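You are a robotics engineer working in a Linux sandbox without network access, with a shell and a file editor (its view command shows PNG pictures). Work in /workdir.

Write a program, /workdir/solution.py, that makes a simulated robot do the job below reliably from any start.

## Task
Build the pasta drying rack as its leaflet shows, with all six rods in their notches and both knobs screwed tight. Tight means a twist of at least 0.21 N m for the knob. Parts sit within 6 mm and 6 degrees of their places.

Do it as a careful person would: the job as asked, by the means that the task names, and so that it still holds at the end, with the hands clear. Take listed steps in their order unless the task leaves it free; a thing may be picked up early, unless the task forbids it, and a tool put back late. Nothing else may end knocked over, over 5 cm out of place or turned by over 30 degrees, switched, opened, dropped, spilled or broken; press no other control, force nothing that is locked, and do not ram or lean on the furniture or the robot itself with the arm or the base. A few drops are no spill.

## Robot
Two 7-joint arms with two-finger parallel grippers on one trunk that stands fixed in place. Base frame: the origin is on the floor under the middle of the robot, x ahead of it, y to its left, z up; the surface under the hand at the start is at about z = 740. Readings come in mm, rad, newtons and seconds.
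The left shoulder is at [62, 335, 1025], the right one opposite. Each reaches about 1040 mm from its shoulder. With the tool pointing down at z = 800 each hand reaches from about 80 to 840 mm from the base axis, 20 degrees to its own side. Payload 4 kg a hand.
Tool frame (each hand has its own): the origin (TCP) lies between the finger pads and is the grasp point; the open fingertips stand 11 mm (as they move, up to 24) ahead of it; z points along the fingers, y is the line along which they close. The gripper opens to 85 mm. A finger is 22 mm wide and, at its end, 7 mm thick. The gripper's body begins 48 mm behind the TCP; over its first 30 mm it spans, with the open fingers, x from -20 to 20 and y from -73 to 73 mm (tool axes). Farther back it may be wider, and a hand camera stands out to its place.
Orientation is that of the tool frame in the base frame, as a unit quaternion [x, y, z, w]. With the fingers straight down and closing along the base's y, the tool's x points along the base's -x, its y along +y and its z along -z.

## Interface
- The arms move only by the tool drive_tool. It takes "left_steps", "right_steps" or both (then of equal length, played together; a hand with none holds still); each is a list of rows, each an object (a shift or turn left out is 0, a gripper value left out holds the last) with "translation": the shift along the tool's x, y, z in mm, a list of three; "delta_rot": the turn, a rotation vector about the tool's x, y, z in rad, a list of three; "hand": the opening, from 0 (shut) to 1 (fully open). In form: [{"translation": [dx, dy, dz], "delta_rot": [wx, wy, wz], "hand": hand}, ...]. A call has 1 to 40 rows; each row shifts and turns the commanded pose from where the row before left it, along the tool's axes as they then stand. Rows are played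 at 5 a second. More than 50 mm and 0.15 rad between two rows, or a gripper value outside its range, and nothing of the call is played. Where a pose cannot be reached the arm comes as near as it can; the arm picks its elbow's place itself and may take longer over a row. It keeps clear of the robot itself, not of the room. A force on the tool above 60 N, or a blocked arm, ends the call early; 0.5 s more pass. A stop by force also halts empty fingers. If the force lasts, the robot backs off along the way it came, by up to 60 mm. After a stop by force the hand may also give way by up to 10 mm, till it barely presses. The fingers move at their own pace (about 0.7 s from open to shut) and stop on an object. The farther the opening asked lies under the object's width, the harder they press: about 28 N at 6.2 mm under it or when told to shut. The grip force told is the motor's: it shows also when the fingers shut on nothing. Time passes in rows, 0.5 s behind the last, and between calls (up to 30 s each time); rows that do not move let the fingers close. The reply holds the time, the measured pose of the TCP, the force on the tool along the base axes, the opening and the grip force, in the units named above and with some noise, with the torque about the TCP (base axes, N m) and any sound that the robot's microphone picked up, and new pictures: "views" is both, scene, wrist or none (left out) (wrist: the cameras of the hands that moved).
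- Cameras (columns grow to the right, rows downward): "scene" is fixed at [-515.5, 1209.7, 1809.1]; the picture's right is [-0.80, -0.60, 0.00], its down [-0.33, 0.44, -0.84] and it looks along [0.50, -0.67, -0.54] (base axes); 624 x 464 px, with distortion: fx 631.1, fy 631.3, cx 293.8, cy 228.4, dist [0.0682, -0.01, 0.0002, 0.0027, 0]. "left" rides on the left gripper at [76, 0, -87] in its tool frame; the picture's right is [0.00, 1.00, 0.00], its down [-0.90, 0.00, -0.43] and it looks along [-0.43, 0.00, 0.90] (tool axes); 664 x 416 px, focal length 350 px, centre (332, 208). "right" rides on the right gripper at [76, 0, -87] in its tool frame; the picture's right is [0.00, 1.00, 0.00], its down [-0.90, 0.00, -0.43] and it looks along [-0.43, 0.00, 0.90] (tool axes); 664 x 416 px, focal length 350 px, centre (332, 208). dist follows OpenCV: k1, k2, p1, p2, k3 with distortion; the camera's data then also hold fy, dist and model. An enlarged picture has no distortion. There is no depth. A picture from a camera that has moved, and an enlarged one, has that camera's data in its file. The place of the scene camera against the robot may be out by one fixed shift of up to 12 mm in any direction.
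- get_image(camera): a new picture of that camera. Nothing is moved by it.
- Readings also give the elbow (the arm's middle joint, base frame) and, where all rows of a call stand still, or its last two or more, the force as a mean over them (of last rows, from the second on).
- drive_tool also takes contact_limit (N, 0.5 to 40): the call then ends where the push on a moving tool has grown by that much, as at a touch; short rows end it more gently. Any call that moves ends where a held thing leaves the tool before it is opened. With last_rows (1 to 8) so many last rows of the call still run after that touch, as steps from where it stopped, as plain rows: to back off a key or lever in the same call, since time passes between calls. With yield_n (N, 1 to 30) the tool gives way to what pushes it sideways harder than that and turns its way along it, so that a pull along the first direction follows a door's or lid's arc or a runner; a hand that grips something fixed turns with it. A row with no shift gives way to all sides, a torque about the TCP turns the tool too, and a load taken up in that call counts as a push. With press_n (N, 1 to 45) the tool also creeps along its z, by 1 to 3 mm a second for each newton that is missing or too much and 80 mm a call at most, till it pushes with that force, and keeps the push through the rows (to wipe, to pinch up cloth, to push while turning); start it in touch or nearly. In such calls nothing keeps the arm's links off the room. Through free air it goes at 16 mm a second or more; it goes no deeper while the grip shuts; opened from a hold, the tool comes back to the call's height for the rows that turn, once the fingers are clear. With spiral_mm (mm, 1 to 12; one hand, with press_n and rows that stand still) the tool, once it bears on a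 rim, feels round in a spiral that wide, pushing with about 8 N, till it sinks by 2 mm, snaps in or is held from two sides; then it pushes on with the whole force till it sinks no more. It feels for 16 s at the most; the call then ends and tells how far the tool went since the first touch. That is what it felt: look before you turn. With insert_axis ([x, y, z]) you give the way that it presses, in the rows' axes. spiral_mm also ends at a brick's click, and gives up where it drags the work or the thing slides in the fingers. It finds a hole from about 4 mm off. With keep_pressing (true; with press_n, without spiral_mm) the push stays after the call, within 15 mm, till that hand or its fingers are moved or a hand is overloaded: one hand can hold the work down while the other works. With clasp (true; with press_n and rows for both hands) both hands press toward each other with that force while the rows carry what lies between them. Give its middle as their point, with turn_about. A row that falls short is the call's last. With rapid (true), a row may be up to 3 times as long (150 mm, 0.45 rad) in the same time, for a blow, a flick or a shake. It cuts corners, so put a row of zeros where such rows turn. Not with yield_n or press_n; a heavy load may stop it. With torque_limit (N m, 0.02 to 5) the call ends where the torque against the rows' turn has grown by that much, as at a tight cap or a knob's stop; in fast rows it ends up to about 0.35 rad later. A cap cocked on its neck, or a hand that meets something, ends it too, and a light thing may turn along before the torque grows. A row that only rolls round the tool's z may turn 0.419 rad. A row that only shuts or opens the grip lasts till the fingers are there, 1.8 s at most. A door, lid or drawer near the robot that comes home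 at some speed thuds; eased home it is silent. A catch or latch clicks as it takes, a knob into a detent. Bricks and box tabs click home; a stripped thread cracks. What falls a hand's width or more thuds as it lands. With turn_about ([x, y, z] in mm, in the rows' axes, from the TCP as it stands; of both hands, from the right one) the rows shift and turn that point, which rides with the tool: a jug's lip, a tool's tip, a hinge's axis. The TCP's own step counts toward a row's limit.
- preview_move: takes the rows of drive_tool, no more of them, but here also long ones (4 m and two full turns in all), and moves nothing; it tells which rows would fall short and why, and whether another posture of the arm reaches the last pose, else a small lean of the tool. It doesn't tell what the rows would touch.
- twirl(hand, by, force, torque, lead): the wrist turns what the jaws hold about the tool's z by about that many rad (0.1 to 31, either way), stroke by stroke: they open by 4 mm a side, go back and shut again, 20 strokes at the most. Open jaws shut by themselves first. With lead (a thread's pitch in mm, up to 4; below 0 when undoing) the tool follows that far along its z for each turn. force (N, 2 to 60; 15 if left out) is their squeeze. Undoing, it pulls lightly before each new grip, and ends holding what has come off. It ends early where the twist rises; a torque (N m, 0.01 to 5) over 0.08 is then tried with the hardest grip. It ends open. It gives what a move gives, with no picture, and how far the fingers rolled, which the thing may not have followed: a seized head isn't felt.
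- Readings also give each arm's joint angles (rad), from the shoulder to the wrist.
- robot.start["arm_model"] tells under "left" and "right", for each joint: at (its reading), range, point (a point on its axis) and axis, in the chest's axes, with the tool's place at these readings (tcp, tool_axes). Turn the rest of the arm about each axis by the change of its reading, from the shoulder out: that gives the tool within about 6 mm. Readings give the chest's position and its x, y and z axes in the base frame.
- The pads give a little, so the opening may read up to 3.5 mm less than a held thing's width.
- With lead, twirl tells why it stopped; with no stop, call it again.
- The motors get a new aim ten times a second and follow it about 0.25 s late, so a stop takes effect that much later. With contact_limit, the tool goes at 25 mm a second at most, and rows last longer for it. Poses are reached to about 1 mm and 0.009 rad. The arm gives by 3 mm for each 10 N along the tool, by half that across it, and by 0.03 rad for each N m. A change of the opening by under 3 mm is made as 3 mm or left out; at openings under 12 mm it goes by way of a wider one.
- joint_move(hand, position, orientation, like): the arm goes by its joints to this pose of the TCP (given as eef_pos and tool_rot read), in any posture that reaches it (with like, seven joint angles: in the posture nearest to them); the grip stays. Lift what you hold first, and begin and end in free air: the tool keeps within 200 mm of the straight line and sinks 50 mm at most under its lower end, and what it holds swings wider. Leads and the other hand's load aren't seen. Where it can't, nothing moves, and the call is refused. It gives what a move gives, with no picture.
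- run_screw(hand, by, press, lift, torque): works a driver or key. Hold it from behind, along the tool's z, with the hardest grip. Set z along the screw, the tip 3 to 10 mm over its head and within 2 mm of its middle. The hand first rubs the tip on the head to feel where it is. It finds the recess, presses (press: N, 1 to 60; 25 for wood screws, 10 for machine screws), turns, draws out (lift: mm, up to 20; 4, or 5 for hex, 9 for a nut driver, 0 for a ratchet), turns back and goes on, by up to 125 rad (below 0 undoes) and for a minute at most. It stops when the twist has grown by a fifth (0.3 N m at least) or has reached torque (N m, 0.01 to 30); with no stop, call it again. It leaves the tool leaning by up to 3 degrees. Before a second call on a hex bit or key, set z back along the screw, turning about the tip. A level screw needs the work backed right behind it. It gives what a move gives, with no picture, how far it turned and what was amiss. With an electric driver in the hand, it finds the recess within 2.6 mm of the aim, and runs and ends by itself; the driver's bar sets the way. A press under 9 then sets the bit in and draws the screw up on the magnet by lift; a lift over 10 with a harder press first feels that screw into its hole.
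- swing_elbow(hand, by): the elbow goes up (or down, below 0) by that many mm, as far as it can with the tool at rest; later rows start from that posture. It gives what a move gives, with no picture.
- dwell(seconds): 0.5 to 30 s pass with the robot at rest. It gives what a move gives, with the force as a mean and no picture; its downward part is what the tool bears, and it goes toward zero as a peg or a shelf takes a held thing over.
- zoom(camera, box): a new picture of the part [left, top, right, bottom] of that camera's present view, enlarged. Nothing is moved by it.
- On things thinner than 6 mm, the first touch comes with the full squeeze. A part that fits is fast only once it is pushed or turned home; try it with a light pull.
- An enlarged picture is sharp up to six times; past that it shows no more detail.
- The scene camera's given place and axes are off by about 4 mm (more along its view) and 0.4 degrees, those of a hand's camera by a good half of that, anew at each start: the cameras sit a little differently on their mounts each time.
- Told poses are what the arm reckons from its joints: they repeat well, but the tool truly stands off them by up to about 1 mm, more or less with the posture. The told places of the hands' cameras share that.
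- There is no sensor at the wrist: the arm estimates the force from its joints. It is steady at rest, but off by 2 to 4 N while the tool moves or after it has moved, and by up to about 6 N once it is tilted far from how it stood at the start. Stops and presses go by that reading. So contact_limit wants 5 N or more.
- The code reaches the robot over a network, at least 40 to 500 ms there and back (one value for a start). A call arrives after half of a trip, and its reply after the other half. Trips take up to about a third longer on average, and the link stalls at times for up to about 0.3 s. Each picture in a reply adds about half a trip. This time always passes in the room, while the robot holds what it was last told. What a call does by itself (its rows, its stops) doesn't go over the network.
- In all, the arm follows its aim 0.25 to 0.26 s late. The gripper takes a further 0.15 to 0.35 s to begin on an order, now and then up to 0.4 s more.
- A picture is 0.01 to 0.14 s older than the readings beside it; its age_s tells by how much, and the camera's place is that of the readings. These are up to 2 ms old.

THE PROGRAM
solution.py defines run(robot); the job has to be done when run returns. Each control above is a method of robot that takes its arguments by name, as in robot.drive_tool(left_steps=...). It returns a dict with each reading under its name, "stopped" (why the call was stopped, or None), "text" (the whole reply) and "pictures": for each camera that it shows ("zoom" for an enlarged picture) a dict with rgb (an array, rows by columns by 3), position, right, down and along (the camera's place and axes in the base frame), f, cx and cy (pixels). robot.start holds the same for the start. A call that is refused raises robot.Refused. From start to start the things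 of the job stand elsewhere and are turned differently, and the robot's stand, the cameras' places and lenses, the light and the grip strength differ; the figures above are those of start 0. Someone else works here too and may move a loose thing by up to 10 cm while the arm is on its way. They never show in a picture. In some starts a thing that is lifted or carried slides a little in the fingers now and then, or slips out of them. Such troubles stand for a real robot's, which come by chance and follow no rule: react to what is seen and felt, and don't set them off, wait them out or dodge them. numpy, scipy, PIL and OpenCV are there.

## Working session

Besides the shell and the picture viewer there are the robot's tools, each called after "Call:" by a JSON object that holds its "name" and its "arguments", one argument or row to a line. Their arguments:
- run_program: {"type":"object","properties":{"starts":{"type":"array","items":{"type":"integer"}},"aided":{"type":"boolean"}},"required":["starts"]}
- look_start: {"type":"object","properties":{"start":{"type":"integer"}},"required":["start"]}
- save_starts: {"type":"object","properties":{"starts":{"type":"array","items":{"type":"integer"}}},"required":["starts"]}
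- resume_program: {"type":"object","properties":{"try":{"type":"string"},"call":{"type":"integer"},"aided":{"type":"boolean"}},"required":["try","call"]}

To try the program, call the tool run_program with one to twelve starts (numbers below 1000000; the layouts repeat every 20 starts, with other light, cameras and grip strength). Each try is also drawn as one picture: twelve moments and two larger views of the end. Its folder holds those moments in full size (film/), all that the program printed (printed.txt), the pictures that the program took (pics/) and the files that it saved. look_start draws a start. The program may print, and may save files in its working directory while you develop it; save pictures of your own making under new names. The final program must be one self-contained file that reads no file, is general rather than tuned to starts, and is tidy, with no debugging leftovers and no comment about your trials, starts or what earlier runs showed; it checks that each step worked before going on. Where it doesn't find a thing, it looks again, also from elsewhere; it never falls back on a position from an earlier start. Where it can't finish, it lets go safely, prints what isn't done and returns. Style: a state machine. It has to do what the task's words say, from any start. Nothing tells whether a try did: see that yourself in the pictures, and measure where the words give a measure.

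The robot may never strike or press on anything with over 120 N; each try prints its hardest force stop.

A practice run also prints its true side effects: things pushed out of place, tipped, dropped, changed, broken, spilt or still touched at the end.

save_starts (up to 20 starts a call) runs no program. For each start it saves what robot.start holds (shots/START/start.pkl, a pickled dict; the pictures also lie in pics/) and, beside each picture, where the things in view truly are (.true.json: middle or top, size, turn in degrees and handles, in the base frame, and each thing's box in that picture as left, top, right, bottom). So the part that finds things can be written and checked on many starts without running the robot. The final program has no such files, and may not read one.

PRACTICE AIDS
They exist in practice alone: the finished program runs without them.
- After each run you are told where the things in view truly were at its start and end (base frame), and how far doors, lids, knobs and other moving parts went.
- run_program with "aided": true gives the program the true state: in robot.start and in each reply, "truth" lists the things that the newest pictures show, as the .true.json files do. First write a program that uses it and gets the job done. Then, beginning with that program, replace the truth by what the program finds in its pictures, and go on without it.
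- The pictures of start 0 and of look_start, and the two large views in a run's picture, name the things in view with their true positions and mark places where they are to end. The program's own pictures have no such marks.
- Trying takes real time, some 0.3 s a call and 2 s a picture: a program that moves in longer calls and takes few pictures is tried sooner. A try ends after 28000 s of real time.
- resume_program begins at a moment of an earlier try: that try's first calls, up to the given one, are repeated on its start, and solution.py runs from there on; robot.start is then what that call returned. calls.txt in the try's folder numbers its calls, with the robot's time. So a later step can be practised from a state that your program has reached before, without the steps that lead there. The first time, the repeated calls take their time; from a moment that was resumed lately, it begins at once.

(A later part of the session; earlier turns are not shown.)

```bash
cd /workdir; cat dev/p4_parts.py dev/p3_arm.py
```

```text
# ----------------------------------------------------------------------------
# The parts: how they are held, how they rest and where they belong
# ----------------------------------------------------------------------------

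TABLE_Z = 740.0
NEAREST_TABLE = 200.0
TRAY_Z = 750.0
BASE_HEIGHT = 54.0
FINGER_HALF_WIDTH = 11.0
KNOB_FLATS = 29.8
KNOB_OPENING = 45.0


@dataclass(eq=False)
class Grasp:
    """The tool's pose in a part's frame, the pads' distance when shut and open, and how little it is liked."""
    tool: np.ndarray
    width: float
    opening: float
    cost: float
    seats: bool


def pinch(tip, approach, across, width, cost, play=11.0, seats=True):
    tool = frame(np.c_[np.cross(across, approach), across, approach], tip - fingertip(width) * approach)
    return Grasp(tool, width, width + play, cost, seats)


def bar_grasps(shape, faces, tilts, toes, middle=0.0, best_tilt=0.0, play=11.0):
    """Grasps across a bar from these faces, leaning along it, with the fingertips short of the far face by a toe."""
    along, half = shape.axis, np.rint(shape.extent)
    grasps = []
    for toe, face, tilt, flip in itertools.product(toes, faces, tilts, (1, -1)):
        cos, sin = np.cos(np.radians(tilt)), np.sin(np.radians(tilt))
        approach, across = -cos * face - sin * along, flip * np.cross(along, face)
        camera_high = best_tilt and np.cross(across, approach) @ along > 0
        tip = middle * along + face * (toe - half @ abs(face) + FINGER_HALF_WIDTH * abs(sin))
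        cost = abs(tilt - best_tilt) / 12 + (2.0 if camera_high else 0.0) + (toe - toes[0]) / 2
        grasps.append(pinch(tip, approach, across, 2 * half @ abs(across), cost, play))
    return grasps


def knob_grasps():
    """Grasps on two pairs of lobes, from the head to screw it on and from all round to turn it over; and on its faces."""
    grasps = []
    for phase, tilt in itertools.product(np.arange(22.5, 360, 45), range(-165, 181, 15)):
        rot = (turn("z", phase) @ turn("y", tilt))[:3, :3]
        depth = 7.0 if tilt == 0 else 6.0 if abs(tilt) % 90 == 0 else 3.0
        grasps.append(pinch(3 * UP - depth * rot[:, 2], -rot[:, 2], rot[:, 1], KNOB_FLATS,
                            min(abs(tilt), 45) / 15, seats=tilt == 0))
    for (x, y), flip in itertools.product(circle(1.0), (1, -1)):
        grasps.append(pinch(-6 * np.array([x, y, 0]), -np.array([x, y, 0]), flip * UP, 20.0, 3.0, seats=False))
    return grasps


@dataclass(eq=False)
class Kind:
    """A sort of part. Heights are over its seat."""
    name: str
    shape: Shape
    grasps: list
    twins: list  # turns after which it fits its place as before
    rests: list  # its poses on a level top
    nose: list  # its points that go in first
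    sights: list  # offsets of the tool (x, y, up) from which its place shows past it
    hover: float  # the height at which it passes over everything
    entry: float  # the height at which it has to fit
    home: float = 6.0  # the height below which it counts as in
    stop: float = -2.0  # the height down to which it is driven
    pace: float = 2.5  # the mm a row at which it is driven there
    play: tuple = (0.8, 0.7)  # the steps along the tool's x and y by which its way in is sought


def resting(shape, *turns):
    return [shift(z=-np.round(apply(rot, shape.corners)[:, 2].min())) @ rot for rot in turns]


HALF_TURNS = [LEVEL, turn("z", 180)]
POSTS = Kind("post", POST, bar_grasps(POST, (X, -X, Y, -Y), range(0, 56, 5), (3, 7), middle=-42.0, best_tilt=40.0),
             twins=HALF_TURNS, rests=resting(POST, turn("x", 90), turn("y", 90)),
             nose=[(0, 0, -112)], sights=[(0, 25, 0), (0, 0, -12)], hover=61.0, entry=36.0)
ARMS = Kind("notched arm", ARM, bar_grasps(ARM, (UP, -UP, X, -X), range(-45, 46, 15), (3, 7)),
            twins=[LEVEL], rests=resting(ARM, *[turn("y", roll) for roll in (0, 90, -90, 180)], turn("x", 90)),
            nose=[(0, -10, -11), (0, 10, -11)], sights=[(-25, 36, 0), (-25, -36, -8)], hover=62.0, entry=29.0)
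RODS = Kind("rod", ROD, bar_grasps(ROD, (Y,), range(-30, 31, 10), (-4.5, 1.2)),
            twins=[LEVEL, turn("y", 180)], rests=resting(ROD, turn("x", 90)),
            nose=[(0, 0, -110), (0, 0, 110)], sights=[(-75, 0, 0), (55, 0, -30)], hover=70.0, entry=12.0,
            home=4.5, play=(2.6, 1.3))
KEEPERS = Kind("keeper strip", KEEPER, bar_grasps(KEEPER, (UP,), range(-30, 31, 10), (-3, 1.2, 3), play=6.5),
               twins=HALF_TURNS, rests=resting(KEEPER, LEVEL),
               nose=[(0, -10, -5), (0, 10, -5)], sights=[(-25, 36, 0), (-25, -36, -10)], hover=42.0, entry=7.0,
               home=4.5)
KNOBS = Kind("knob", KNOB, knob_grasps(),
             twins=[turn("z", yaw) for yaw in range(0, 360, 45)],
             rests=resting(KNOB, LEVEL, *[turn("y", 90) @ turn("z", phase) for phase in np.arange(22.5, 360, 45)]),
             nose=[(0, 0, -10)], sights=[(-35, 25, 0), (-35, -25, -14)], hover=36.0, entry=12.0,
             home=9.0, stop=2.0, pace=1.0)
KINDS = (POSTS, ARMS, RODS, KEEPERS, KNOBS)


@dataclass(eq=False)
class Part:
    """A part, where it was last seen, the (hand, grasp) pairs that failed on it there, and whether it was seen well."""
    kind: Kind
    pose: np.ndarray
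    failed: tuple = ()
    sure: bool = True

    @property
    def body(self):
        return self.kind.shape, self.pose

    @property
    def corners(self):
        return apply(self.pose, self.kind.shape.corners)

    def normalise(self):
        """Of the poses that look alike, take the one whose own top is uppermost."""
        up = self.pose[2, :3]
        if self.kind is RODS:
            self.pose = self.pose @ turn("z", heading(up) - 90)
        elif self.kind is KEEPERS and up[2] < 0:
            self.pose = self.pose @ turn("y", 180)


@dataclass
class Tray:
    """One of the blue boards that the parts come on."""
    pose: np.ndarray
    fence: Shape

    def covers(self, points, margin=0.0):
        return (np.abs(apply(inv(self.pose), points)[:, :2]) < BOARD.extent[:2] + margin).all(1)


@dataclass(eq=False)
class Slot:
    """A place in the rack, in the base's frame. Places of one step may be filled in any order."""
    step: int
    kind: Kind
    pose: np.ndarray
    end: int = 0
    part: Part = None
    tight: bool = False

    @property
    def done(self):
        return bool(self.part) and (self.tight or self.kind is not KNOBS)


def rack_slots():
    """The leaflet's steps. The rods go in from the middle outward, which keeps the loose arms balanced."""
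    slots = []
    for step, kind, height in ((0, POSTS, 76), (1, ARMS, 155), (5, KEEPERS, 171), (6, KNOBS, 186)):
        slots += [Slot(step, kind, turn("z", 180 * end) @ shift(-SOCKET_X, 0, height), end) for end in (0, 1)]
    for y in NOTCH_Y:
        slots.append(Slot(2 + int(abs(y) // 34), RODS, shift(0, y, 160) @ turn("z", 90) @ turn("x", 90)))
    return sorted(slots, key=lambda slot: slot.step)


# ----------------------------------------------------------------------------
# Arms: postures, clearances and moves
# ----------------------------------------------------------------------------

class Trouble(Exception):
    """A step did not go as planned."""


class Lost(Trouble):
    """A thing is not where it was last seen or held."""


class Blocked(Trouble):
    """There is no clear way to a pose."""


def about(axis, angles):
    """Rotation matrices about one axis for an array of angles."""
    return Rotation.from_rotvec(np.multiply.outer(angles, axis)).as_matrix()


class Kinematics:
    """A seven-joint arm, taken as shoulder, elbow and wrist."""

    SWIVELS = np.radians(np.arange(-70, 71, 10))

    def __init__(self, model, chest):
        points, axes = apply(chest, model["point"]), np.array(model["axis"]) @ chest[:3, :3].T
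        tool = chest @ frame(np.array(model["tool_axes"]).T, model["tcp"])
        for j in reversed(range(7)):
            back = shift(*points[j]) @ twist(np.r_[0, 0, 0, -axes[j] * model["at"][j]]) @ shift(*-points[j])
            points[j + 1:], axes[j + 1:] = apply(back, points[j + 1:]), axes[j + 1:] @ back[:3, :3].T
            tool = back @ tool
        self.points, self.axes, self.home = points, unit(axes), tool
        self.signs = np.sign(axes[:, 1] + axes[:, 2])
        self.low, self.high = np.array(model["range"]).T
        self.shoulder = np.r_[points[0, :2], points[1, 2]]
        self.upper, self.fore, self.wrist = np.diff([points[1, 2], points[3, 2], points[5, 2], tool[2, 3]])

    def forward(self, joints):
        """The elbow, the wrist and the tool's pose at these joint angles."""
        pose, places = np.eye(4), []
        for point, rot in zip(self.points, Rotation.from_rotvec(self.axes * joints[:, None]).as_matrix()):
            places.append(apply(pose, point))
            pose = pose @ frame(rot, point - rot @ point)
        return places[3], places[5], pose @ self.home

    def solve(self, tool):
        """For each swivel of the elbow: joint angles, the elbow's place, and a strain (infinite if out of reach)."""
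        count = len(self.SWIVELS)
        line = tool[:3, 3] - self.wrist * tool[:3, 2] - self.shoulder
        span, line = norm(line), unit(line)
        if not 260 < span < self.upper + self.fore - 9:
            return np.zeros((count, 7)), np.zeros((count, 3)), np.full(count, np.inf)
        lean = np.arccos((self.upper ** 2 + span ** 2 - self.fore ** 2) / (2 * self.upper * span))
        out = about(line, self.SWIVELS) @ unit(UP - line * line[2])
        upper = np.cos(lean) * line + np.sin(lean) * out
        fore = unit(span * line - self.upper * upper)
        hinge = unit(np.cross(upper, fore))
        first = np.stack([np.cross(hinge, upper), hinge, upper], -1)
        second = np.stack([np.cross(hinge, fore), hinge, fore], -1)
        last = second.transpose(0, 2, 1) @ tool[:3, :3] @ self.home[:3, :3].T
        bend = np.arccos((upper * fore).sum(1))
        joints = np.c_[self.euler(first), bend, self.euler(last)] * self.signs
        room = np.minimum(joints - self.low, self.high - joints)
        strain = (np.maximum(0.55 - room, 0) ** 2).sum(1) * 8 + 0.8 * self.SWIVELS ** 2
        strain += 8 * np.maximum(0.5 - joints[:, 5], 0) ** 2 + 8 * np.maximum(0.3 - joints[:, 1], 0) ** 2
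        strain += 0.1 * joints[:, 4] ** 2
        return joints, self.shoulder + self.upper * upper, np.where(room.min(1) > 0.07, strain, np.inf)

    def runs_straight(self, start, end):
        """Does the tool keep near the straight line while the joints turn evenly from one posture to the other?"""
        path = np.array([self.forward(joints)[2][:3, 3] for joints in np.linspace(start, end, 9)])
        bow = norm(path[:, None] - np.linspace(path[0], path[-1], 30)).min(1).max()
        sag = min(path[0, 2], path[-1, 2]) - path[:, 2].min()
        return bow < 70 and sag < 20 and np.abs(end - start).max() < 1.6

    @staticmethod
    def is_regular(joints):
        """Are shoulder, elbow and wrist all bent, so that a pose of the tool tells the posture?"""
        return np.abs(joints[[1, 3, 5]]).min() > 0.13

    @staticmethod
    def euler(rot):
        return np.c_[np.arctan2(rot[:, 1, 2], rot[:, 0, 2]), np.arccos(np.clip(rot[:, 2, 2], -1, 1)),
                     np.arctan2(rot[:, 2, 1], -rot[:, 2, 0])]


def lattice(xs, ys, zs, radius):
    return [(x, y, z, radius) for x in xs for y in ys for z in zs]


@functools.cache
def hand_balls(width):
    """The gripper at this opening as balls (x, y, z, radius) in the tool's frame."""
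    half, tip = width / 2, fingertip(width)
    knuckle = np.interp(width, (0, 85), (44, 60))
    balls = lattice((-7.5, 0, 7.5), (-half - 3.5, half + 3.5), tip - np.array([3.5, 10, 17, 24]), 3.5)
    balls += lattice((-4, 4), (-half - 10, half + 10), tip - np.array([8.5, 15, 23]), 3.5)
    balls += lattice((-6, 6), (-half - 8, half + 8), (tip - 32, tip - 42), 7)
    balls += lattice((-6, 6), (-(half + knuckle + 8) / 2, (half + knuckle + 8) / 2), (tip - 54,), 12)
    balls += lattice((-5, 5), (-knuckle, -24, 0, 24, knuckle), (-63, -78), 15)
    balls += lattice((0,), (0,), (-108, -135), 40) + lattice((0,), (0,), (-170, -210, -250), 44)
    balls += [(81, 0, -97, 21), (52, 0, -110, 12)] + lattice((68,), (-28, 0, 28), (-165,), 22)
    return np.array(balls)


@functools.cache
def part_balls(shape):
    """A part as a row of balls along its longest side, in its own frame."""
    radius = (shape.extent * (1 - shape.axis)).max()
    steps = np.linspace(-1, 1, 15) * (shape.extent.max() - radius)
    return np.c_[np.outer(steps, shape.axis), np.full(15, radius)]


def placed(pose, balls):
    return np.c_[apply(pose, balls[:, :3]), balls[:, 3]]


def link_balls(shoulder, elbow, wrist):
    steps = np.linspace(0, 1, 7)[1:, None]
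    centres = np.vstack([shoulder + steps * (elbow - shoulder), elbow + steps * (wrist - elbow)])
    return np.c_[centres, np.repeat([62.0, 54.0], 6)]


class Hand:
    """One arm with its gripper and camera."""

    def __init__(self, robot, side):
        self.robot, self.side = robot, side
        start = robot.start
        chest = frame(np.array(start["chest axes"]).T, start["chest position"])
        self.arm = Kinematics(start["arm_model"][side], chest)
        self.load, self.load_width = None, 0.0
        self.read(start)
        picture = start["pictures"][side]
        axes = Rotation.from_matrix(np.c_[picture["right"], picture["down"], picture["along"]]).as_matrix()
        self.mount = inv(self.tool) @ frame(axes, picture["position"])
        self.focal, self.size = picture["f"], np.array(picture["rgb"].shape[1::-1])

    def read(self, reply):
        side = self.side
        self.tool = frame(Rotation.from_quat(reply[side + "_tool_rot"]).as_matrix(), reply[side + "_eef_pos"])
        self.joints = np.array(reply[side + "_joint angles"])
        self.width, self.squeeze = reply[side + "_grip_width"], reply[side + "_finger_force"]
        self.force = np.array(reply.get(side + "_mean force", reply[side + "_contact_force"]))
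        self.stopped, self.text = reply["stopped"], reply["text"]
        self.still = False
        if self.load and self.width < self.load_width - 5:
            name, self.load = self.load.kind.name, None
            raise Lost(f"the {name} slipped out of the {side} hand")

    def play(self, rows, **options):
        """Play rows; a stop is expected only of a move with a limit."""
        for first in range(0, len(rows), 40):
            self.read(self.robot.drive_tool(**{self.side + "_steps": rows[first:first + 40]}, **options))
            if self.stopped and not options:
                raise Trouble(f"the {self.side} arm was stopped: {self.stopped}")
            if self.stopped:
                break

    def drive(self, goal, pace=30.0, **options):
        """Move the tool along a straight line, at pace mm a row."""
        six = untwist(inv(self.tool) @ goal)
        count = int(max(1, np.ceil(norm(six[:3]) / pace), np.ceil(norm(six[3:]) / 0.1)))
        rows = [{"translation": (about(-six[3:], k / count) @ six[:3] / count).tolist(),
                 "delta_rot": (six[3:] / count).tolist()} for k in range(count)]
        self.play(rows, **options)

    def nudge(self, offset, pace=30.0, **options):
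        """Shift the tool by an offset of the base frame."""
        self.drive(shift(*offset) @ self.tool, pace, **options)

    def rest(self):
        if not self.still:
            self.read(self.robot.dwell(seconds=0.5))
            self.still = True

    def descend(self, goal, points, way=UP, tolerance=0.3):
        """Come onto a pose against the given way until these points of the tool stand in line with their places.

        Each leg corrects the one before; as all run the same way, the joints' friction does not turn round.
        """
        for heights in ((12, 6, 0), (9, 6, 3, 0), (9, 6, 3, 0)):
            for height in heights:
                self.drive(shift(*height * way) @ goal, 15)
            if norm(np.cross(apply(self.tool, points) - apply(goal, points), way)).max() < tolerance:
                break
            tolerance *= 1.5

    def grip(self, width):
        if abs(width - self.width) > 0.5 or width == 0:
            self.play([{"hand": float(np.clip(width / 85, 0, 1))}])

    def jump(self, goal, joints):
        """Go to the pose by the joints."""
        self.read(self.robot.joint_move(hand=self.side, position=goal[:3, 3].tolist(), like=joints.tolist(),
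                                        orientation=Rotation.from_matrix(goal[:3, :3]).as_quat().tolist()))
        if self.stopped:
            raise Trouble(f"the {self.side} arm was stopped: {self.stopped}")

    def stride(self, joints, goal=None, splits=4):
        """Turn the joints evenly to a posture, in legs so short that the arm has no reason to take another way."""
        if splits == 0 or self.arm.runs_straight(self.joints, joints):
            try:
                return self.jump(self.arm.forward(joints)[2] if goal is None else goal, joints)
            except self.robot.Refused:
                if splits == 0:
                    raise
        middles = [self.joints + share * (joints - self.joints) for share in (0.5, 0.6, 0.4, 0.7, 0.3, 0.8, 0.2)]
        self.stride(max(middles, key=self.arm.is_regular), None, splits - 1)
        self.stride(joints, goal, splits - 1)

    def feel_in(self):
        """Let what bears on a rim feel its way down into the hole."""
        self.play([{}], press_n=10, spiral_mm=4, insert_axis=(-self.tool[2, :3]).tolist())

    def twirl(self, by, torque, lead):
        """Turn what the fingers hold, stroke by stroke; did the twist rise to the torque?"""
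        self.read(self.robot.twirl(hand=self.side, by=by, force=15, torque=torque, lead=lead))
        if self.stopped and "torque" not in self.stopped:
            raise Trouble(f"the {self.side} hand was stopped in turning: {self.stopped}")
        return bool(self.stopped)

    def look(self, points=None, margin=12.0):
        """A picture, enlarged to frame the given points as far as they are in sight."""
        self.rest()
        camera = self.tool @ self.mount
        if points is not None:
            local = apply(inv(camera), points)
            local = local[local[:, 2] > 30]
            pixels = np.clip(self.size / 2 + self.focal * local[:, :2] / local[:, 2:], 0, self.size)
            border = margin * self.focal / local[:, 2:]
            if len(local):
                lo, hi = (pixels - border).min(0), (pixels + border).max(0)
                size = self.size * np.clip(((np.minimum(hi, self.size) - np.maximum(lo, 0)) / self.size).max(), 0.25, 1)
                corner = np.clip((lo + hi - size) / 2, 0, self.size - size)
                if size[0] < 0.9 * self.size[0]:
                    reply = self.robot.zoom(camera=self.side, box=np.rint(np.r_[corner, corner + size]).astype(int).tolist())
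                    return View(reply["pictures"]["zoom"], camera, self.tool, self.width, self.load)
        return View(self.robot.get_image(camera=self.side)["pictures"][self.side], camera, self.tool, self.width, self.load)

    def viewpoint(self, target, reach, yaw, lean=0.0, bearing=0.0, row=0.45):
        """The tool's pose that shows the target at this height in the picture, from a camera that stands
        off the vertical by lean degrees toward the bearing."""
        own = self.mount[:3, :3] @ unit([0, (row - 0.5) * self.size[1], self.focal])
        rot = (turn("z", bearing) @ turn("y", lean) @ turn("z", yaw - bearing)
               @ turn("y", 180 - np.degrees(np.arctan2(own[0], own[2]))))
        return shift(*target) @ rot @ shift(*-(self.mount[:3, 3] + reach * own))


def calibrate(hand, views, shape, pose, deviation):
    """Correct the camera's mount from views of one thing from several sides; gives the thing's pose."""
    first_mount, first_pose = hand.mount, pose
    prior = np.r_[spread(2.5, 0.3), deviation] ** -2.0
    for stage in range(4):
        normal, count = np.diag(prior), 0
        right = -prior * np.r_[untwist(inv(first_mount) @ hand.mount), untwist(inv(first_pose) @ pose)]
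        for view in views:
            view.camera = view.tool @ hand.mount
            fit = Fit([view], shape, pose, spread(3.0, 1.0) if stage < 2 else spread(1.0, 0.4))
            if fit.support < 0.5:
                continue
            count += 1
            to_own = inv(pose) @ view.camera
            rot, lever = to_own[:3, :3], np.cross(np.eye(3), to_own[:3, 3])
            jacobian = np.c_[-np.block([[rot, lever @ rot], [np.zeros((3, 3)), rot]]), np.eye(6)]
            weight = np.linalg.inv(np.linalg.inv(fit.information + 1e-6 * np.eye(6)) + np.diag(spread(0.3, 0.1) ** 2))
            normal += jacobian.T @ weight @ jacobian
            right += jacobian.T @ weight @ untwist(inv(pose) @ fit.pose)
        if count < max(2, len(views) - 1):
            hand.mount = first_mount
            raise Lost(f"the {shape.name} is not where it was")
        step = np.linalg.solve(normal, right)
        hand.mount, pose = hand.mount @ twist(step[:6]), pose @ twist(step[6:])
    return pose
```

```bash
cd /workdir; cat dev/p2_vision.py; cat dev/sv.py; cat dev/jobhooks.py
```

```text
# ----------------------------------------------------------------------------
# Fitting a shape to the edges in pictures
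# ----------------------------------------------------------------------------

class View:
    """One picture of a hand's camera, with the poses of the camera and the tool."""

    def __init__(self, picture, camera, tool, width, load=None):
        self.rgb = picture["rgb"]
        self.screens = [(finger_shape(width), tool)] + ([(load.kind.shape, tool @ load.pose)] if load else [])
        self.focal, self.centre = picture["f"], np.array([picture["cx"], picture["cy"]])
        self.camera, self.tool, self.width = camera, tool, width
        self.size = np.array(self.rgb.shape[1::-1])
        self.smooth = cv2.GaussianBlur(self.rgb.astype(np.float32), (0, 0), 0.7) + 20

    def tones(self):
        """How warm and how light each pixel is, against the table's wood, which fills much of a wide picture."""
        red, green, blue = cv2.split(np.log(self.smooth - 12))
        free = slice(int(0.6 * self.size[1]))
        return np.dstack([red - blue - np.percentile((red - blue)[free], 80), green - np.median(green[free])])

    def in_tool_frame(self):
        """The same picture for finding what the hand holds."""
        view = copy.copy(self)
        view.camera, view.tool, view.screens = inv(self.tool) @ self.camera, LEVEL, [(self.screens[0][0], LEVEL)]
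        return view

    def project(self, points):
        """Pixels and depths of points of the base frame."""
        local = apply(inv(self.camera), points)
        depth = np.maximum(local[..., 2], 1e-3)
        return self.centre + self.focal * local[..., :2] / depth[..., None], depth

    def sample(self, image, pixels):
        grid = (pixels - 0.5).astype(np.float32).reshape(len(pixels), -1, 2)
        values = cv2.remap(image, grid, None, cv2.INTER_LINEAR, borderMode=cv2.BORDER_REPLICATE)
        return values.reshape(pixels.shape[:-1] + image.shape[2:])

    def sees(self, points, screens=()):
        """Which points lie in the picture, hidden by neither the hand nor the screens (shape, pose)?"""
        pixels, depth = self.project(points)
        seen = (depth > 30) & (pixels > 3).all(-1) & (pixels < self.size - 3).all(-1)
        for shape, pose in [*self.screens, *screens]:
            seen[seen] = ~hidden(shape, pose, self.camera[:3, 3], points[seen])
        return seen


class Traces:
    """Edge strength across each visible piece of edge of a shape, and how the piece moves with the pose."""

    STEP = 0.75

    def __init__(self, view, shape, pose, reach, screens=()):
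        eye = view.camera[:3, 3]
        pixel = norm(eye - pose[:3, 3]) / view.focal
        local, direction, length = edge_points(shape, apply(inv(pose), eye), max(4.0, 5 * pixel))
        keep = view.sees(apply(pose, local), [(shape, pose), *screens])
        if shape is ROD:  # Its flanks are shaded, so that from afar it looks thinner than it is.
            local[:, :2] *= 1 - np.clip(pixel - 0.5, 0, 1) / 6
        pixels, depth = view.project(apply(pose, local))
        tangent = view.project(apply(pose, local + direction * length[:, None]))[0] - pixels
        keep &= norm(tangent) * depth / view.focal > 0.3 * length
        self.count = keep.sum()
        if self.count == 0:
            return
        local, pixels, tangent = local[keep], pixels[keep], tangent[keep]
        self.scale = depth[keep] / view.focal
        self.weight = norm(tangent) * self.scale / 4.0
        normal = unit(tangent)[:, ::-1] * (1, -1)
        self.half = int(np.clip(reach / np.median(self.scale) / self.STEP, 5, 110)) + 2
        across = np.arange(-self.half, self.half + 1) * self.STEP
        along = np.linspace(-0.4, 0.4, 5)
        grid = (pixels[:, None, None] + across[None, :, None, None] * normal[:, None, None]
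                + along[None, None, :, None] * tangent[:, None, None])
        profile = view.sample(view.smooth, grid).mean(2)
        slope = gaussian_filter1d(profile, 0.9, axis=1, order=1, mode="nearest") / self.STEP
        self.find_peaks(norm(slope), norm(slope / profile)[:, 1:-1])
        offset = (pixels - view.centre) / view.focal
        self.push = np.c_[normal, -(normal * offset).sum(1)] @ view.camera[:3, :3].T
        own = self.push @ pose[:3, :3]
        self.jacobian = np.c_[own, np.cross(local, own)]

    def find_peaks(self, slope, contrast, keep=5):
        left, mid, right = slope[:, :-2], slope[:, 1:-1], slope[:, 2:]
        peak = (mid > left) & (mid >= right)
        strength = np.where(peak, contrast ** 2 / (contrast ** 2 + EDGE_SLOPE ** 2) + 0.3 * np.minimum(contrast, 0.3), 0)
        place = np.arange(1 - self.half, self.half) + 0.5 * (left - right) / np.minimum(left - 2 * mid + right, -1e-9)
        best = np.argsort(-strength, 1)[:, :keep + self.half // 12]
        self.strength = np.take_along_axis(strength, best, 1)
        self.place = np.take_along_axis(np.where(peak, place, 0), best, 1) * self.STEP * self.scale[:, None]
        self.strength, self.place = self.strength.astype(np.float32), self.place.astype(np.float32)


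EDGE_SLOPE = 0.045


class Evidence:
    """The traces of one shape in several views, taken together."""

    def __init__(self, views, shape, pose, reach, screens=()):
        self.traces = [Traces(view, shape, pose, reach, screens) for view in views]
        found = [trace for trace in self.traces if trace.count]
        self.count = sum(trace.count for trace in found)
        if not found:
            return
        most = max(trace.place.shape[1] for trace in found)
        for name in ("place", "strength"):
            setattr(self, name, np.vstack([np.pad(getattr(t, name), ((0, 0), (0, most - t.place.shape[1])))
                                           for t in found]))
        for name in ("weight", "scale", "jacobian"):
            setattr(self, name, np.concatenate([getattr(trace, name) for trace in found]))

    def match(self, moved, slack):
        """Where the picture's edge is for each piece (mm across it), and how surely."""
        width = np.hypot(slack, 0.6 * self.scale)
        belief = self.strength * np.exp(-0.5 * ((self.place - moved[:, None]) / width[:, None]) ** 2)
        total = belief.sum(1) + 1e-9
        return (belief * self.place).sum(1) / total, total / (total + 0.25), belief.max(1)

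    def search(self, deviation, reach):
        """The best change of the pose, by sampling ever more closely around the best changes so far."""
        motion = (self.jacobian * deviation).astype(np.float32)
        say = self.weight * rarity(self.jacobian, self.weight, deviation)
        power, axes = np.linalg.eigh(motion.T @ (motion * say[:, None]) / say.sum())
        power = np.maximum(power, 1e-6)
        finest = max(0.35, 0.45 * np.median(self.scale))
        widths = np.geomspace(max(finest, 0.3 * np.sqrt(power[-1])), finest, 4)
        chance = np.random.default_rng(0)
        samples = np.vstack([np.zeros(6), chance.normal(size=(1500, 6))])
        for width in widths:
            bins = np.arange(-2 * reach, 2 * reach, width / 2, dtype=np.float32)
            blur = np.hypot(width, 0.4 * self.scale).astype(np.float32)[:, None, None]
            table = (self.strength[:, :, None] * np.exp(-0.5 * ((self.place[:, :, None] - bins) / blur) ** 2)).max(1)
            index = np.clip((motion @ samples.T.astype(np.float32) - bins[0]) * (2 / width) + 0.5, 0, len(bins) - 1)
            score = say @ np.take_along_axis(table, index.astype(int), 1) * (1 - 0.008 * norm(samples) ** 2)
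            best = samples[np.argsort(-score)[:30]]
            steps = chance.normal(size=(25, 30, 6)) * np.minimum(0.6 * width / np.sqrt(power), 0.6) @ axes.T
            samples = np.vstack([best, *(best + steps)])
        return deviation * best[0], finest


def rarity(jacobian, weight, deviation):
    """More say for the few pieces of edge, such as the ends of a bar, that alone fix some direction."""
    motion = jacobian * deviation
    normal = motion.T @ (motion * weight[:, None]) / weight.sum() + 0.02 * np.eye(6)
    lever = (motion @ np.linalg.inv(normal) * motion).sum(1)
    return np.clip(lever / max(np.median(lever), 1e-9), 1, 5)


class Fit:
    """The pose of a shape that agrees best with the views, given a guess and its deviation."""

    def __init__(self, views, shape, guess, deviation, screens=()):
        self.shape, self.pose, self.support, self.length = shape, guess, 0.0, 0.0
        sway = np.cross(np.diag(shape.extent), deviation[3:]).ravel()
        reach = float(np.clip(1.35 * norm(np.r_[deviation[:3], sway]), 2.0, 24.0))
        for stage in range(3):
            evidence = Evidence(views, shape, self.pose, reach if stage == 0 else 2.0, screens)
            if evidence.count < 8:
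                return
            step, slack = evidence.search(deviation, reach) if stage == 0 else (np.zeros(6), 0.6 / stage)
            drift = untwist(inv(guess) @ self.pose)
            for width in np.geomspace(max(slack, 0.25) * 1.3, 0.25, 6):
                target, belief, best = evidence.match(evidence.jacobian @ step, width)
                weight = evidence.weight * belief / (0.5 ** 2 + evidence.scale ** 2)
                self.information = evidence.jacobian.T @ (evidence.jacobian * weight[:, None])
                step = np.linalg.solve(self.information + np.diag(deviation ** -2.0),
                                       evidence.jacobian.T @ (weight * target) - drift / deviation ** 2)
            self.pose = self.pose @ twist(step)
        best = evidence.match(evidence.jacobian @ step, 0.4)[2]
        say = evidence.weight * np.sqrt(rarity(evidence.jacobian, evidence.weight, spread(1.0, 0.6)))
        self.support = min(np.average(np.minimum(best, 1), weights=each) for each in (say, evidence.weight))
        self.length = 4.0 * evidence.weight.sum()

    def merit(self):
        """The support, counting for less where little of the shape is in sight."""
        return self.support * min(self.length / self.shape.extent.max() / 4, 1)

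    def gain(self):
        """How much of the pictures the fit explains, for choosing among fits of one shape."""
        return self.length * self.support ** 3
import glob,time,os
os.makedirs('/tmp/sv%d'%os.getpid(),exist_ok=True); os.chdir('/tmp/sv%d'%os.getpid())
for f in sorted(glob.glob('/workdir/dev/p[1-7]_*.py'))+['/workdir/dev/'+x for x in('devhooks.py','jobhooks.py','dbg.py')]: exec(open(f).read())
os.chdir('/workdir'); print=_bi.print
sys.path.insert(0,'dev'); from mont import mont
def R(key): return sorted(glob.glob('runs/'+key))[-1]
def survey_data(r,k=1):
    D=pickle.load(open(f'{r}/survey{k}.pkl','rb')); V=[]
    for n,c in D['views']: v=loadview(r,n); v.camera=c; V.append(v)
    return D,V
def tpose(t):
    c=shift(*t['centre'])@turn('z',t['yaw']); n=t['name']
    return {'post':(POST,c@turn('x',90)),'notched arm':(ARM,c),'rod':(ROD,c@turn('z',90)@turn('x',90)),'keeper strip':(KEEPER,c),'knob':(KNOB,c),'rack base':(BASE,c@shift(z=27)),'rod board':(BOARD,c@turn('z',90)@shift(z=-3)),'post board':(BOARD,c@turn('z',90)@shift(z=-3))}.get(n)


_calls=[0]
class _Spy:
    def __init__(self,robot): self._r=robot; self.truth=list(robot.start.get('truth',[]))
    def __getattr__(self,name):
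        f=getattr(self._r,name)
        if name in('start','Refused'): return f
        def g(**k):
            _calls[0]+=1; r=f(**k)
            if r.get('truth'):
                for t in r['truth']:
                    self.truth=[o for o in self.truth if not(o['name']==t['name'] and norm(np.subtract(o['centre'],t['centre']))<8)]+[t]
            return r
        return g
def _state(job):
    for h in getattr(job,'place',job).hands: h.reply=None
    import io
    class Pk(_pk.Pickler):
        def persistent_id(s,o):
            if o is job.robot: return ('robot',)
            if isinstance(o,Kind): return ('kind',KINDS.index(o))
            if isinstance(o,Grasp): return ('grasp',)+[(i,k.grasps.index(o)) for i,k in enumerate(KINDS) if o in k.grasps][0]
            if isinstance(o,View): return ('none',)
            if isinstance(o,Shape) and o in _SH.values(): return ('shape',[k for k in _SH if _SH[k] is o][0])
            if isinstance(o,type) and o.__name__ in _CL: return ('class',o.__name__)
    b=io.BytesIO(); Pk(b).dump(job); return b.getvalue()
_SH={k:v for k,v in globals().items() if isinstance(v,Shape)}
_CL={c.__name__:c for c in (Shape,Job,Workplace,Finder,Hand,Kinematics,Part,Slot,Tray,Plan,Access)}
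def _restore(data,robot):
    import io
    class Up(_pk.Unpickler):
        def persistent_load(s,p):
            return {'robot':lambda:robot,'kind':lambda:KINDS[p[1]],'grasp':lambda:KINDS[p[1]].grasps[p[2]],'none':lambda:None,'shape':lambda:_SH[p[1]],'class':lambda:_CL[p[1]]}[p[0]]()
    return Up(io.BytesIO(data)).load()
def _wrap(name):
    f=getattr(Job,name)
    def g(self):
        p=self.plan
        log('STATE',name,'call',_calls[0],*([p.part.kind.name,p.pick.hand.side,'tilt %d/%d'%tuple(angle((a.pose@a.pose[:0].sum() if 0 else a.pose@a.grasp.tool)[:3,2],-UP) for a in(p.pick,p.put)),show(p.part.pose),'->',show(p.put.pose)] if name=='approach' else []))
        open('s%04d_%s.pkl'%(_calls[0],name),'wb').write(_state(self))
        return f(self)
    setattr(Job,name,g)
for _s in State:
    if hasattr(Job,_s.name.lower()): _wrap(_s.name.lower())
def _truth_trays(T,W):
    out=[Tray(shift(*t['centre'][:2],750)@turn('z',t['yaw']+90),CRADLES if 'rod' in t['name'] else RIM) for t in T if 'board' in t['name']]
    if not any(t.fence is RIM for t in out):
        p=min([p for p in W.loose if p.kind is POSTS],key=lambda p:p.pose[1,3]).pose
        out.append(Tray(shift(*p[:2,3],750)@turn('z',heading(p[:3,2]))@shift(-27,100),RIM))
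    if not any(t.fence is CRADLES for t in out):
        p=max([p for p in W.loose if p.kind is KEEPERS],key=lambda p:p.pose[0,3]).pose
        out.append(Tray(shift(*p[:2,3],750)@turn('z',heading(p[:3,0]*np.sign(p[0,0])))@shift(-133.3,0),CRADLES))
    return out
def _truth_survey(self):
    W=self.place; views=self.overview(); T=W.robot.truth; W.loose=[]
    for t in T:
        c=shift(*t['centre'])@turn('z',t['yaw']); n=t['name']
        if n=='rack base': W.base=shift(*t['centre'][:2],794)@turn('z',t['yaw'])
        elif 'leaflet' in n: W.leaflet=shift(*t['centre'][:2],740)@turn('z',t['yaw'])@shift(0,-96,0)@turn('x',-29)
        elif n=='post': W.loose.append(Part(POSTS,c@turn('x',90)))
        elif n=='notched arm': W.loose.append(Part(ARMS,c))
        elif n=='rod': W.loose.append(Part(RODS,c@turn('z',90)@turn('x',90)))
        elif n=='keeper strip': W.loose.append(Part(KEEPERS,c))
        elif n=='knob': W.loose.append(Part(KNOBS,c if t['tilt']<60 else c@turn('y',90)@turn('z',22.5),sure=False))
    W.trays=_truth_trays(T,W)
    if W.leaflet is None: W.leaflet=shift(790,120,740)@turn('z',-85)@shift(0,-96,0)@turn('x',-29)
    for h in list(self.uncalibrated): self.calibrate(h)
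def _quiet(f):
    def g(*a,**k):
        v=VERBOSE[0]; VERBOSE[0]=False
        try: return f(*a,**k)
        finally: VERBOSE[0]=v
    return g
_bf=_quiet(best_fit)
def best_fit(views,shape,guesses,deviation,screens):
    f=_bf(views,shape,guesses,deviation,screens)
    if VERBOSE[0]:
        ns=[getattr(v,'n',0) for v in views]; g=min(guesses,key=lambda g:sum(gap(g,f.pose)))
        log('   best',shape.name,ns,show(f.pose),'d',sh6(untwist(inv(g)@f.pose)),'sup %.2f len %d'%(f.support,f.length))
        _pk.dump((ns,shape.name,g,deviation,f.pose,[(s.name,p) for s,p in screens],f.support,False),_fits); _fits.flush()
    return f
find_bars=_quiet(find_bars)
_fp=Finder.find_parts
def _fp2(self,views):
    W=self.place; t=_tm.process_time()
    _pk.dump(dict(views=[(v.n,v.camera) for v in views],truth=W.robot.truth,state=_state(W)),open('survey%d.pkl'%self.surveys,'wb'))
    _fp(self,views)
    log('FOUND %.0fs'%(_tm.process_time()-t),len(W.built),'built;',len(W.trays),'trays; base',show(W.base))
    for p in W.loose:
        e=[norm(p.pose[:3,3]-t['centre']) for t in W.robot.truth if t['name']==p.kind.name]
        log('     ',p.kind.name,show(p.pose),'err %.0f'%min(e) if e else '')
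    if SURVEY_ONLY: raise SystemExit
Finder.find_parts=_fp2
SURVEY_ONLY=False; RESUME=None; PRE=None
def run(robot):
    spy=_Spy(robot)
    if RESUME:
        import base64
        job=_restore(base64.b64decode(RESUME[2]),spy); _calls[0]=RESUME[0]
        r=spy.dwell(seconds=0.5)
        for h in job.place.hands: h.read(r)
        if PRE: PRE(job)
        log('resumed'); job.run(State[RESUME[1].upper()])
    else:
        try: Job(spy).run()
        except SystemExit: pass
_mf=Workplace.misfit
def _mf2(self,slot,part):
    import sys
    m=_mf(self,slot,part); who=sys._getframe(1).f_code.co_name
    if who!='choose' or m[0]<15:
        T=sorted((t for t in getattr(self.robot,'truth',[]) if t['name']==part.kind.name),key=lambda t:norm(part.pose[:3,3]-t['centre']))
        log('## misfit',who,part.kind.name,np.round(m,1),part.pose[:3,3].round(1),*[(t['centre'],t['yaw'],t['tilt']) for t in T[:1]])
    return m
Workplace.misfit=_mf2
```

```bash
cd /workdir; cut -c1-220 runs/020_start49/log.txt | grep -v '^ *fit ' | head -120; ls runs/020_start49 | head -20
```

```text
   0.0 STATE survey call 0
   2.2   jump left [570.3, 341.6, 1209.9] [-119.2, 16.5, -161.3] dq 0.01 dt 2.2
   4.3   jump left [439.2, 535.6, 1424.6] [-62.3, 1.4, -126.1] dq 0.03 dt 2.1
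   6.3   jump right [510.8, -323.4, 1128.3] [-178.7, 14.1, -169.9] dq 0.01 dt 2.0
  11.1   jump right [475.1, -308.3, 1181.4] [96.1, 2.3, 162.4] dq 0.03 dt 4.8
  16.0   jump right [442.8, -275.0, 1225.9] [15.0, -22.0, -180.0] dq 0.05 dt 4.9
  18.1   jump right [474.1, -299.2, 1091.0] [15.0, -22.0, 180.0] dq 0.17 dt 2.1
  19.3   creep [0.14 0.05 0.16 0.00 0.00 0.00]
  23.4   jump right [352.9, -139.6, 1091.0] [-0.0, -22.0, 180.0] dq 0.18 dt 4.1
  24.5   creep [0.09 0.20 0.04 0.11 -0.11 0.02]
  28.2   jump right [451.4, -174.9, 1155.9] [-27.0, -23.7, -169.7] dq 0.03 dt 3.7
  31.2   jump right [502.0, -258.1, 1323.4] [-56.1, -27.8, -145.8] dq 0.03 dt 3.0
  33.2   jump right [491.3, -328.5, 1424.6] [-70.3, -24.8, -130.4] dq 0.02 dt 2.0
  37.2   jump left [605.4, 278.2, 1191.7] [-32.7, -28.3, -166.7] dq 0.06 dt 4.0
  39.4   jump left [584.0, 139.1, 1090.7] [-15.0, -22.1, 180.0] dq 0.01 dt 2.2
  40.5   creep [0.00 -0.36 -0.54 0.00 0.00 0.00]
  45.3   jump left [394.3, 109.9, 1090.7] [15.0, -22.1, 180.0] dq 0.09 dt 4.8
  46.5   creep [0.08 0.22 -0.08 0.00 0.00 0.00]
  51.2   jump left [354.3, 339.9, 1090.7] [15.0, -22.1, 180.0] dq 0.13 dt 4.7
  55.5   jump left [354.3, 549.9, 1090.7] [15.0, -22.1, 180.0] dq 0.13 dt 3.2
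  58.5   jump left [465.7, 469.9, 1079.3] [16.4, -31.7, 177.0] dq 0.13 dt 1.8
  59.7    best base [1, 2, 3, 4, 5, 6, 7] [394.6, 80.9, 792.6] [13.8, 0.0, 0.0] d [4.10 -1.06 -1.40 0.02 0.01 0.26] sup 0.53 len 7095
  59.7    best base [1, 2, 3, 4, 5, 6, 7] [438.6, 91.7, 792.9] [13.8, 0.1, 0.1] d [-4.54 -0.88 -1.13 0.11 0.07 0.31] sup 0.31 len 8329
  59.7    best base [1, 2, 3, 4, 5, 6, 7] [376.8, -421.9, 795.8] [-0.6, 0.3, -0.0] d [8.77 4.13 1.81 -0.01 0.26 -0.63] sup 0.26 len 2728
  59.7    best base [1, 2, 3, 4, 5, 6, 7] [658.4, 406.1, 792.6] [90.4, -0.1, -0.3] d [-1.91 1.63 -1.40 -0.35 -0.14 0.41] sup 0.21 len 5165
  70.1   jump left [476.5, 262.4, 1007.9] [-74.7, -9.3, -169.2] dq 0.08 dt 10.4
  73.6   jump left [378.7, 94.2, 970.8] [-161.3, -7.9, -174.9] dq 0.03 dt 3.5
  74.8   creep [-0.22 0.03 -0.03 0.01 -0.01 -0.11]
  78.1   jump left [406.6, 148.6, 894.8] [-113.1, -36.1, -173.7] dq 0.04 dt 3.3
  79.3   creep [0.16 -0.14 -0.12 0.00 0.00 0.00]
  83.8   jump left [435.1, 121.6, 915.8] [-63.4, -15.4, 159.0] dq 0.02 dt 4.5
  88.2   jump left [459.6, 93.0, 960.3] [-18.6, 6.3, 170.1] dq 0.01 dt 4.4
  93.9   jump left [410.9, 57.1, 912.6] [25.4, 0.6, -161.5] dq 0.01 dt 4.6
  98.1   jump left [382.6, 13.2, 894.8] [66.9, -36.1, -173.7] dq 0.02 dt 4.2
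  99.2 calibrated left 4 [0.83 -0.61 0.83 0.03 0.10 0.04] [399.6, 81.5, 793.4] [14.0, -0.0, 0.0]
 103.2   jump left [571.2, 250.5, 1127.3] [97.4, -4.5, 164.0] dq 0.01 dt 4.0
 106.2   jump left [439.2, 535.7, 1424.7] [119.6, 1.3, 126.1] dq 0.01 dt 3.0
 111.5   jump right [491.3, -51.3, 1139.2] [75.4, -18.1, 158.7] dq 0.01 dt 5.3
 115.3   jump right [334.2, 68.6, 961.2] [161.4, 6.3, 170.1] dq 0.02 dt 3.8
 116.5   creep [-0.25 0.02 -0.28 0.01 -0.01 0.11]
 120.5   jump right [364.0, 81.7, 932.0] [101.0, 3.4, 173.8] dq 0.01 dt 4.0
 124.2   jump right [381.7, 94.9, 907.2] [41.7, 3.1, 166.0] dq 0.01 dt 3.7
 127.8   jump right [384.4, 113.7, 893.1] [-12.7, -16.0, 160.5] dq 0.02 dt 3.6
 131.5   jump right [364.0, 139.6, 896.3] [-73.7, -35.4, -172.3] dq 0.03 dt 3.7
 132.7   creep [0.14 -0.11 -0.13 0.00 0.00 0.00]
 135.9   jump right [316.6, 94.5, 954.0] [-23.1, -36.0, -173.7] dq 0.01 dt 3.2
 137.1   creep [0.22 -0.10 0.17 -0.04 -0.00 0.11]
 141.1   jump right [314.9, 41.7, 884.1] [17.2, -9.6, 167.5] dq 0.01 dt 4.0
 144.9   jump right [311.4, 24.5, 857.7] [50.7, 2.8, -175.8] dq 0.01 dt 3.8
 148.6   jump right [338.6, 25.8, 867.6] [80.1, -15.5, -164.6] dq 0.03 dt 3.7
 152.4   jump right [412.1, 13.9, 896.0] [113.1, -36.0, 173.7] dq 0.02 dt 3.8
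 153.6 calibrated right 4 [0.43 -3.16 0.25 0.28 -0.15 -0.00] [400.2, 81.9, 792.8] [13.6, 0.1, 0.0]
 153.6    best board [1, 2, 3, 4, 5, 6, 7] [391.3, -206.5, 746.5] [-0.5, -0.1, 0.9] d [-2.67 -2.50 -3.48 0.95 -0.06 -0.51] sup 0.58 len 6009
 153.6    best board [1, 2, 3, 4, 5, 6, 7] [411.8, 404.8, 748.1] [0.3, -0.4, 0.2] d [-4.22 -1.17 -1.86 0.20 -0.44 0.26] sup 0.49 len 8497
 153.6    best post [1, 2, 3, 4, 5, 6, 7] [288.3, 57.7, 867.0] [13.4, -1.2, -2.2] d [0.49 2.99 -1.92 -2.26 -1.31 -0.24] sup 0.21 len 795
 153.6    best post [1, 2, 3, 4, 5, 6, 7] [511.3, 109.9, 865.5] [12.0, -0.5, 2.9] d [-0.53 1.15 -3.09 2.88 -0.61 -1.63] sup 0.13 len 1472
 153.6 FOUND 52s 0 built; 2 trays; base [400.2, 81.9, 792.8] [13.6, 0.1, 0.0]
 153.6       post [445.8, 367.3, 763.0] [90.3, -0.3, 90.2] err 1
 153.6       rod [404.7, -205.6, 764.1] [179.5, -2.9, 89.7] err 2
 153.6       rod [441.9, -205.9, 764.5] [179.5, -4.5, 89.7] err 2
 153.6       rod [367.8, -205.7, 764.5] [179.8, 12.4, 90.6] err 2
 153.6       rod [293.7, -205.0, 763.1] [179.4, -5.6, 89.7] err 2
 153.6       rod [256.9, -204.6, 763.4] [179.3, 5.5, 89.3] err 2
 153.6       keeper strip [485.8, -207.5, 761.5] [-0.5, -3.5, 0.5] err 2
 153.6       post [445.9, 304.9, 763.3] [90.3, 0.9, 90.2] err 1
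 153.6       notched arm [458.6, 547.1, 757.6] [73.0, 10.1, -2.6] err 1
 153.6       rod [331.0, -204.5, 764.5] [179.6, -2.8, 89.8] err 2
 153.6       keeper strip [531.3, -207.8, 762.0] [-0.5, -8.2, 0.3] err 3
 153.6       notched arm [448.4, 435.3, 759.8] [-89.7, 0.2, -0.2] err 1
 153.6       knob [255.6, 499.5, 762.9] [0.0, 0.0, 0.0] err 3
 153.6       knob [295.1, 249.1, 749.8] [0.0, 0.0, 0.0] err 6
 153.6 STATE choose call 66
 153.6 STATE approach call 66 post left tilt 40/49 [445.8, 367.3, 763.0] [90.3, -0.3, 90.2] -> [512.1, 109.0, 868.6] [13.6, 0.1, 0.0]
 188.0   jump right [563.3, -123.9, 1121.6] [112.3, -13.1, 150.1] dq 0.06 dt 2.7
 190.7   jump right [491.3, -328.6, 1424.6] [91.0, 1.3, 126.1] dq 0.01 dt 2.7
 193.1   jump left [527.0, 477.2, 1059.7] [148.1, 3.0, 179.9] dq 0.00 dt 2.4
 195.4   jump left [419.2, 367.1, 847.4] [-179.5, -40.2, 179.6] dq 0.02 dt 2.3
 196.6   creep [-0.16 0.10 -0.27 0.00 -0.04 0.00]
 199.2   creep [0.04 -0.40 0.42 -0.22 0.11 -0.08]
 199.2    best post [16, 17] [446.2, 367.5, 763.2] [90.2, -0.0, 90.2] d [0.25 0.24 0.46 -0.09 -0.10 -0.28] sup 0.94 len 468
 199.2    fit post [16, 17] [446.5, 305.2, 763.1] [90.0, 0.3, 90.1] d [0.38 -0.25 0.60 -0.16 -0.26 0.61] sup 0.90 len 623
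 199.2    fit arm [16, 17] [448.8, 435.5, 761.1] [-89.9, -0.6, -0.1] d [-0.16 0.43 1.25 0.05 -0.77 -0.21] sup 0.87 len 769
 199.2 STATE pick call 76
 207.8   descended [[0.16, -0.51, 0.38]] dt 6.3
 209.7   guarded left left [-0.7  0.6  0.6] F [ 1.1 -1.7  0.8]
 210.9   creep [0.03 -0.20 -0.50 0.00 0.00 0.00]
 216.3   creep [-0.32 0.19 0.38 0.00 0.00 0.00]
 216.3    fit post* [18] [-29.9, -0.3, -5.9] [90.3, -0.5, -129.8] d [-0.30 0.12 -0.23 0.18 0.22 0.05] sup 0.88 len 150
 216.3    fit post* [18] [-27.9, -0.3, -4.4] [90.3, -0.5, -128.6] d [-0.34 0.27 -2.76 1.42 0.22 0.03] sup 0.85 len 158
 216.3    fit post* [18] [-28.7, -0.3, -3.5] [90.3, -0.5, -127.7] d [-0.32 -0.96 -2.68 2.30 0.23 0.03] sup 0.86 len 159
 216.3 STATE align call 91
 222.3   jump left [515.7, 120.5, 1111.4] [104.1, 50.2, 180.0] dq 0.00 dt 6.0
 225.0   jump left [508.8, 123.2, 902.8] [104.1, 50.2, 180.0] dq 0.01 dt 2.7
 227.1   creep [-0.05 -0.19 -0.10 0.00 0.00 0.00]
 227.1    fit post* [19] [-30.0, -0.3, -6.0] [90.2, -0.5, -129.8] d [0.05 -0.01 0.02 -0.03 0.13 0.00] sup 0.92 len 162
 227.1    fit post* [19] [-29.6, -0.3, -5.6] [90.2, -0.5, -130.2] d [-0.03 -0.03 -0.46 -0.45 0.09 0.01] sup 0.88 len 179
 227.1    fit post* [19] [-29.8, -0.4, -4.8] [90.2, -0.5, -130.1] d [-0.12 -0.76 -0.84 -0.32 0.04 0.02] sup 0.89 len 179
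 227.1    fit base [19] [399.3, 79.1, 793.2] [14.1, 0.1, -0.0] d [-1.56 -2.44 0.39 -0.07 -0.02 0.43] sup 0.94 len 443
 229.7   creep [-0.03 -0.08 0.35 0.11 -0.10 0.03]
 229.7    fit post* [20] [-30.0, -0.3, -6.0] [90.2, -0.5, -129.8] d [-0.07 -0.02 0.07 -0.02 -0.05 0.02] sup 0.94 len 158
 229.7    fit post* [20] [-30.0, -0.3, -5.8] [90.2, -0.5, -129.9] d [-0.08 -0.18 -0.05 -0.03 -0.05 0.02] sup 0.94 len 158
 229.7    fit post* [20] [-30.4, -0.3, -5.4] [90.2, -0.5, -129.5] d [-0.08 -0.77 -0.01 0.36 -0.05 0.02] sup 0.95 len 154
 229.7    fit base [19, 20] [399.2, 80.0, 793.4] [14.0, 0.0, -0.1] d [0.13 0.89 0.25 -0.08 -0.02 -0.07] sup 0.93 len 744
 230.9 STATE insert call 100
 240.5   descended [[0.57, -0.06, -0.61]] dt 9.6
 242.3    STOP left stopped in row 6 (left hand): the force on the tool changed by as much as was asked; the commanded pose now lies on the row's line, as far along as th
 242.3   guarded left left [-0.5  0.2 35.3] F [-0.3  0.7 -2.6]
 243.5   creep [-1.28 0.59 -0.33 -0.32 -0.03 -0.30]
 243.5    fit post* [21] [-30.0, -0.4, -6.0] [90.2, -0.5, -129.9] d [-0.05 -0.02 -0.00 -0.04 -0.04 0.01] sup 0.88 len 144
 243.5    fit post* [21] [-30.1, -0.4, -5.9] [90.2, -0.5, -130.2] d [-0.08 -0.15 0.00 -0.32 -0.05 0.01] sup 0.88 len 144
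 243.5    fit post* [21] [-28.8, -0.3, -7.4] [90.2, -0.5, -131.6] d [-0.01 1.91 -0.02 -1.78 -0.02 0.00] sup 0.88 len 152
 248.5    STOP left stopped in row 1 (left hand): it sank and bears again, or is held from two sides; the commanded pose is now the measured one
 249.6    fit post* [22] [-30.0, -0.4, -6.0] [90.2, -0.4, -129.9] d [0.01 0.01 -0.00 0.00 -0.04 -0.00] sup 0.87 len 62
 249.6    fit post* [22] [-29.9, -0.4, -6.1] [90.2, -0.4, -130.0] d [0.00 0.14 0.00 -0.10 -0.04 -0.00] sup 0.87 len 62
 249.6    fit post* [22] [-28.1, -0.3, -8.2] [90.2, -0.5, -132.6] d [0.04 2.99 -0.03 -2.69 -0.02 -0.00] sup 0.85 len 78
 252.7 STATE check call 119
 253.8   creep [0.06 -0.10 0.55 0.07 -0.01 0.15]
 256.5   creep [-0.17 -0.05 -0.42 -0.10 -0.11 -0.05]
 256.5    best post [23, 24] [510.8, 108.3, 869.8] [13.9, 0.1, 0.4] d [0.81 0.45 -0.00 0.52 0.46 0.50] sup 0.93 len 439
 256.5    fit base [23, 24] [398.3, 80.4, 793.6] [13.6, 0.2, -0.2] d [-0.70 0.60 0.18 -0.05 0.11 -0.42] sup 0.79 len 938
calls.txt
film
film.png
fits.pkl
log.txt
pics
printed.txt
s0000_survey.pkl
s0066_approach.pkl
s0066_choose.pkl
s0076_pick.pkl
s0091_align.pkl
s0100_insert.pkl
s0119_check.pkl
s0124_approach.pkl
s0124_choose.pkl
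s0134_pick.pkl
s0153_align.pkl
s0164_insert.pkl
s0184_check.pkl
```

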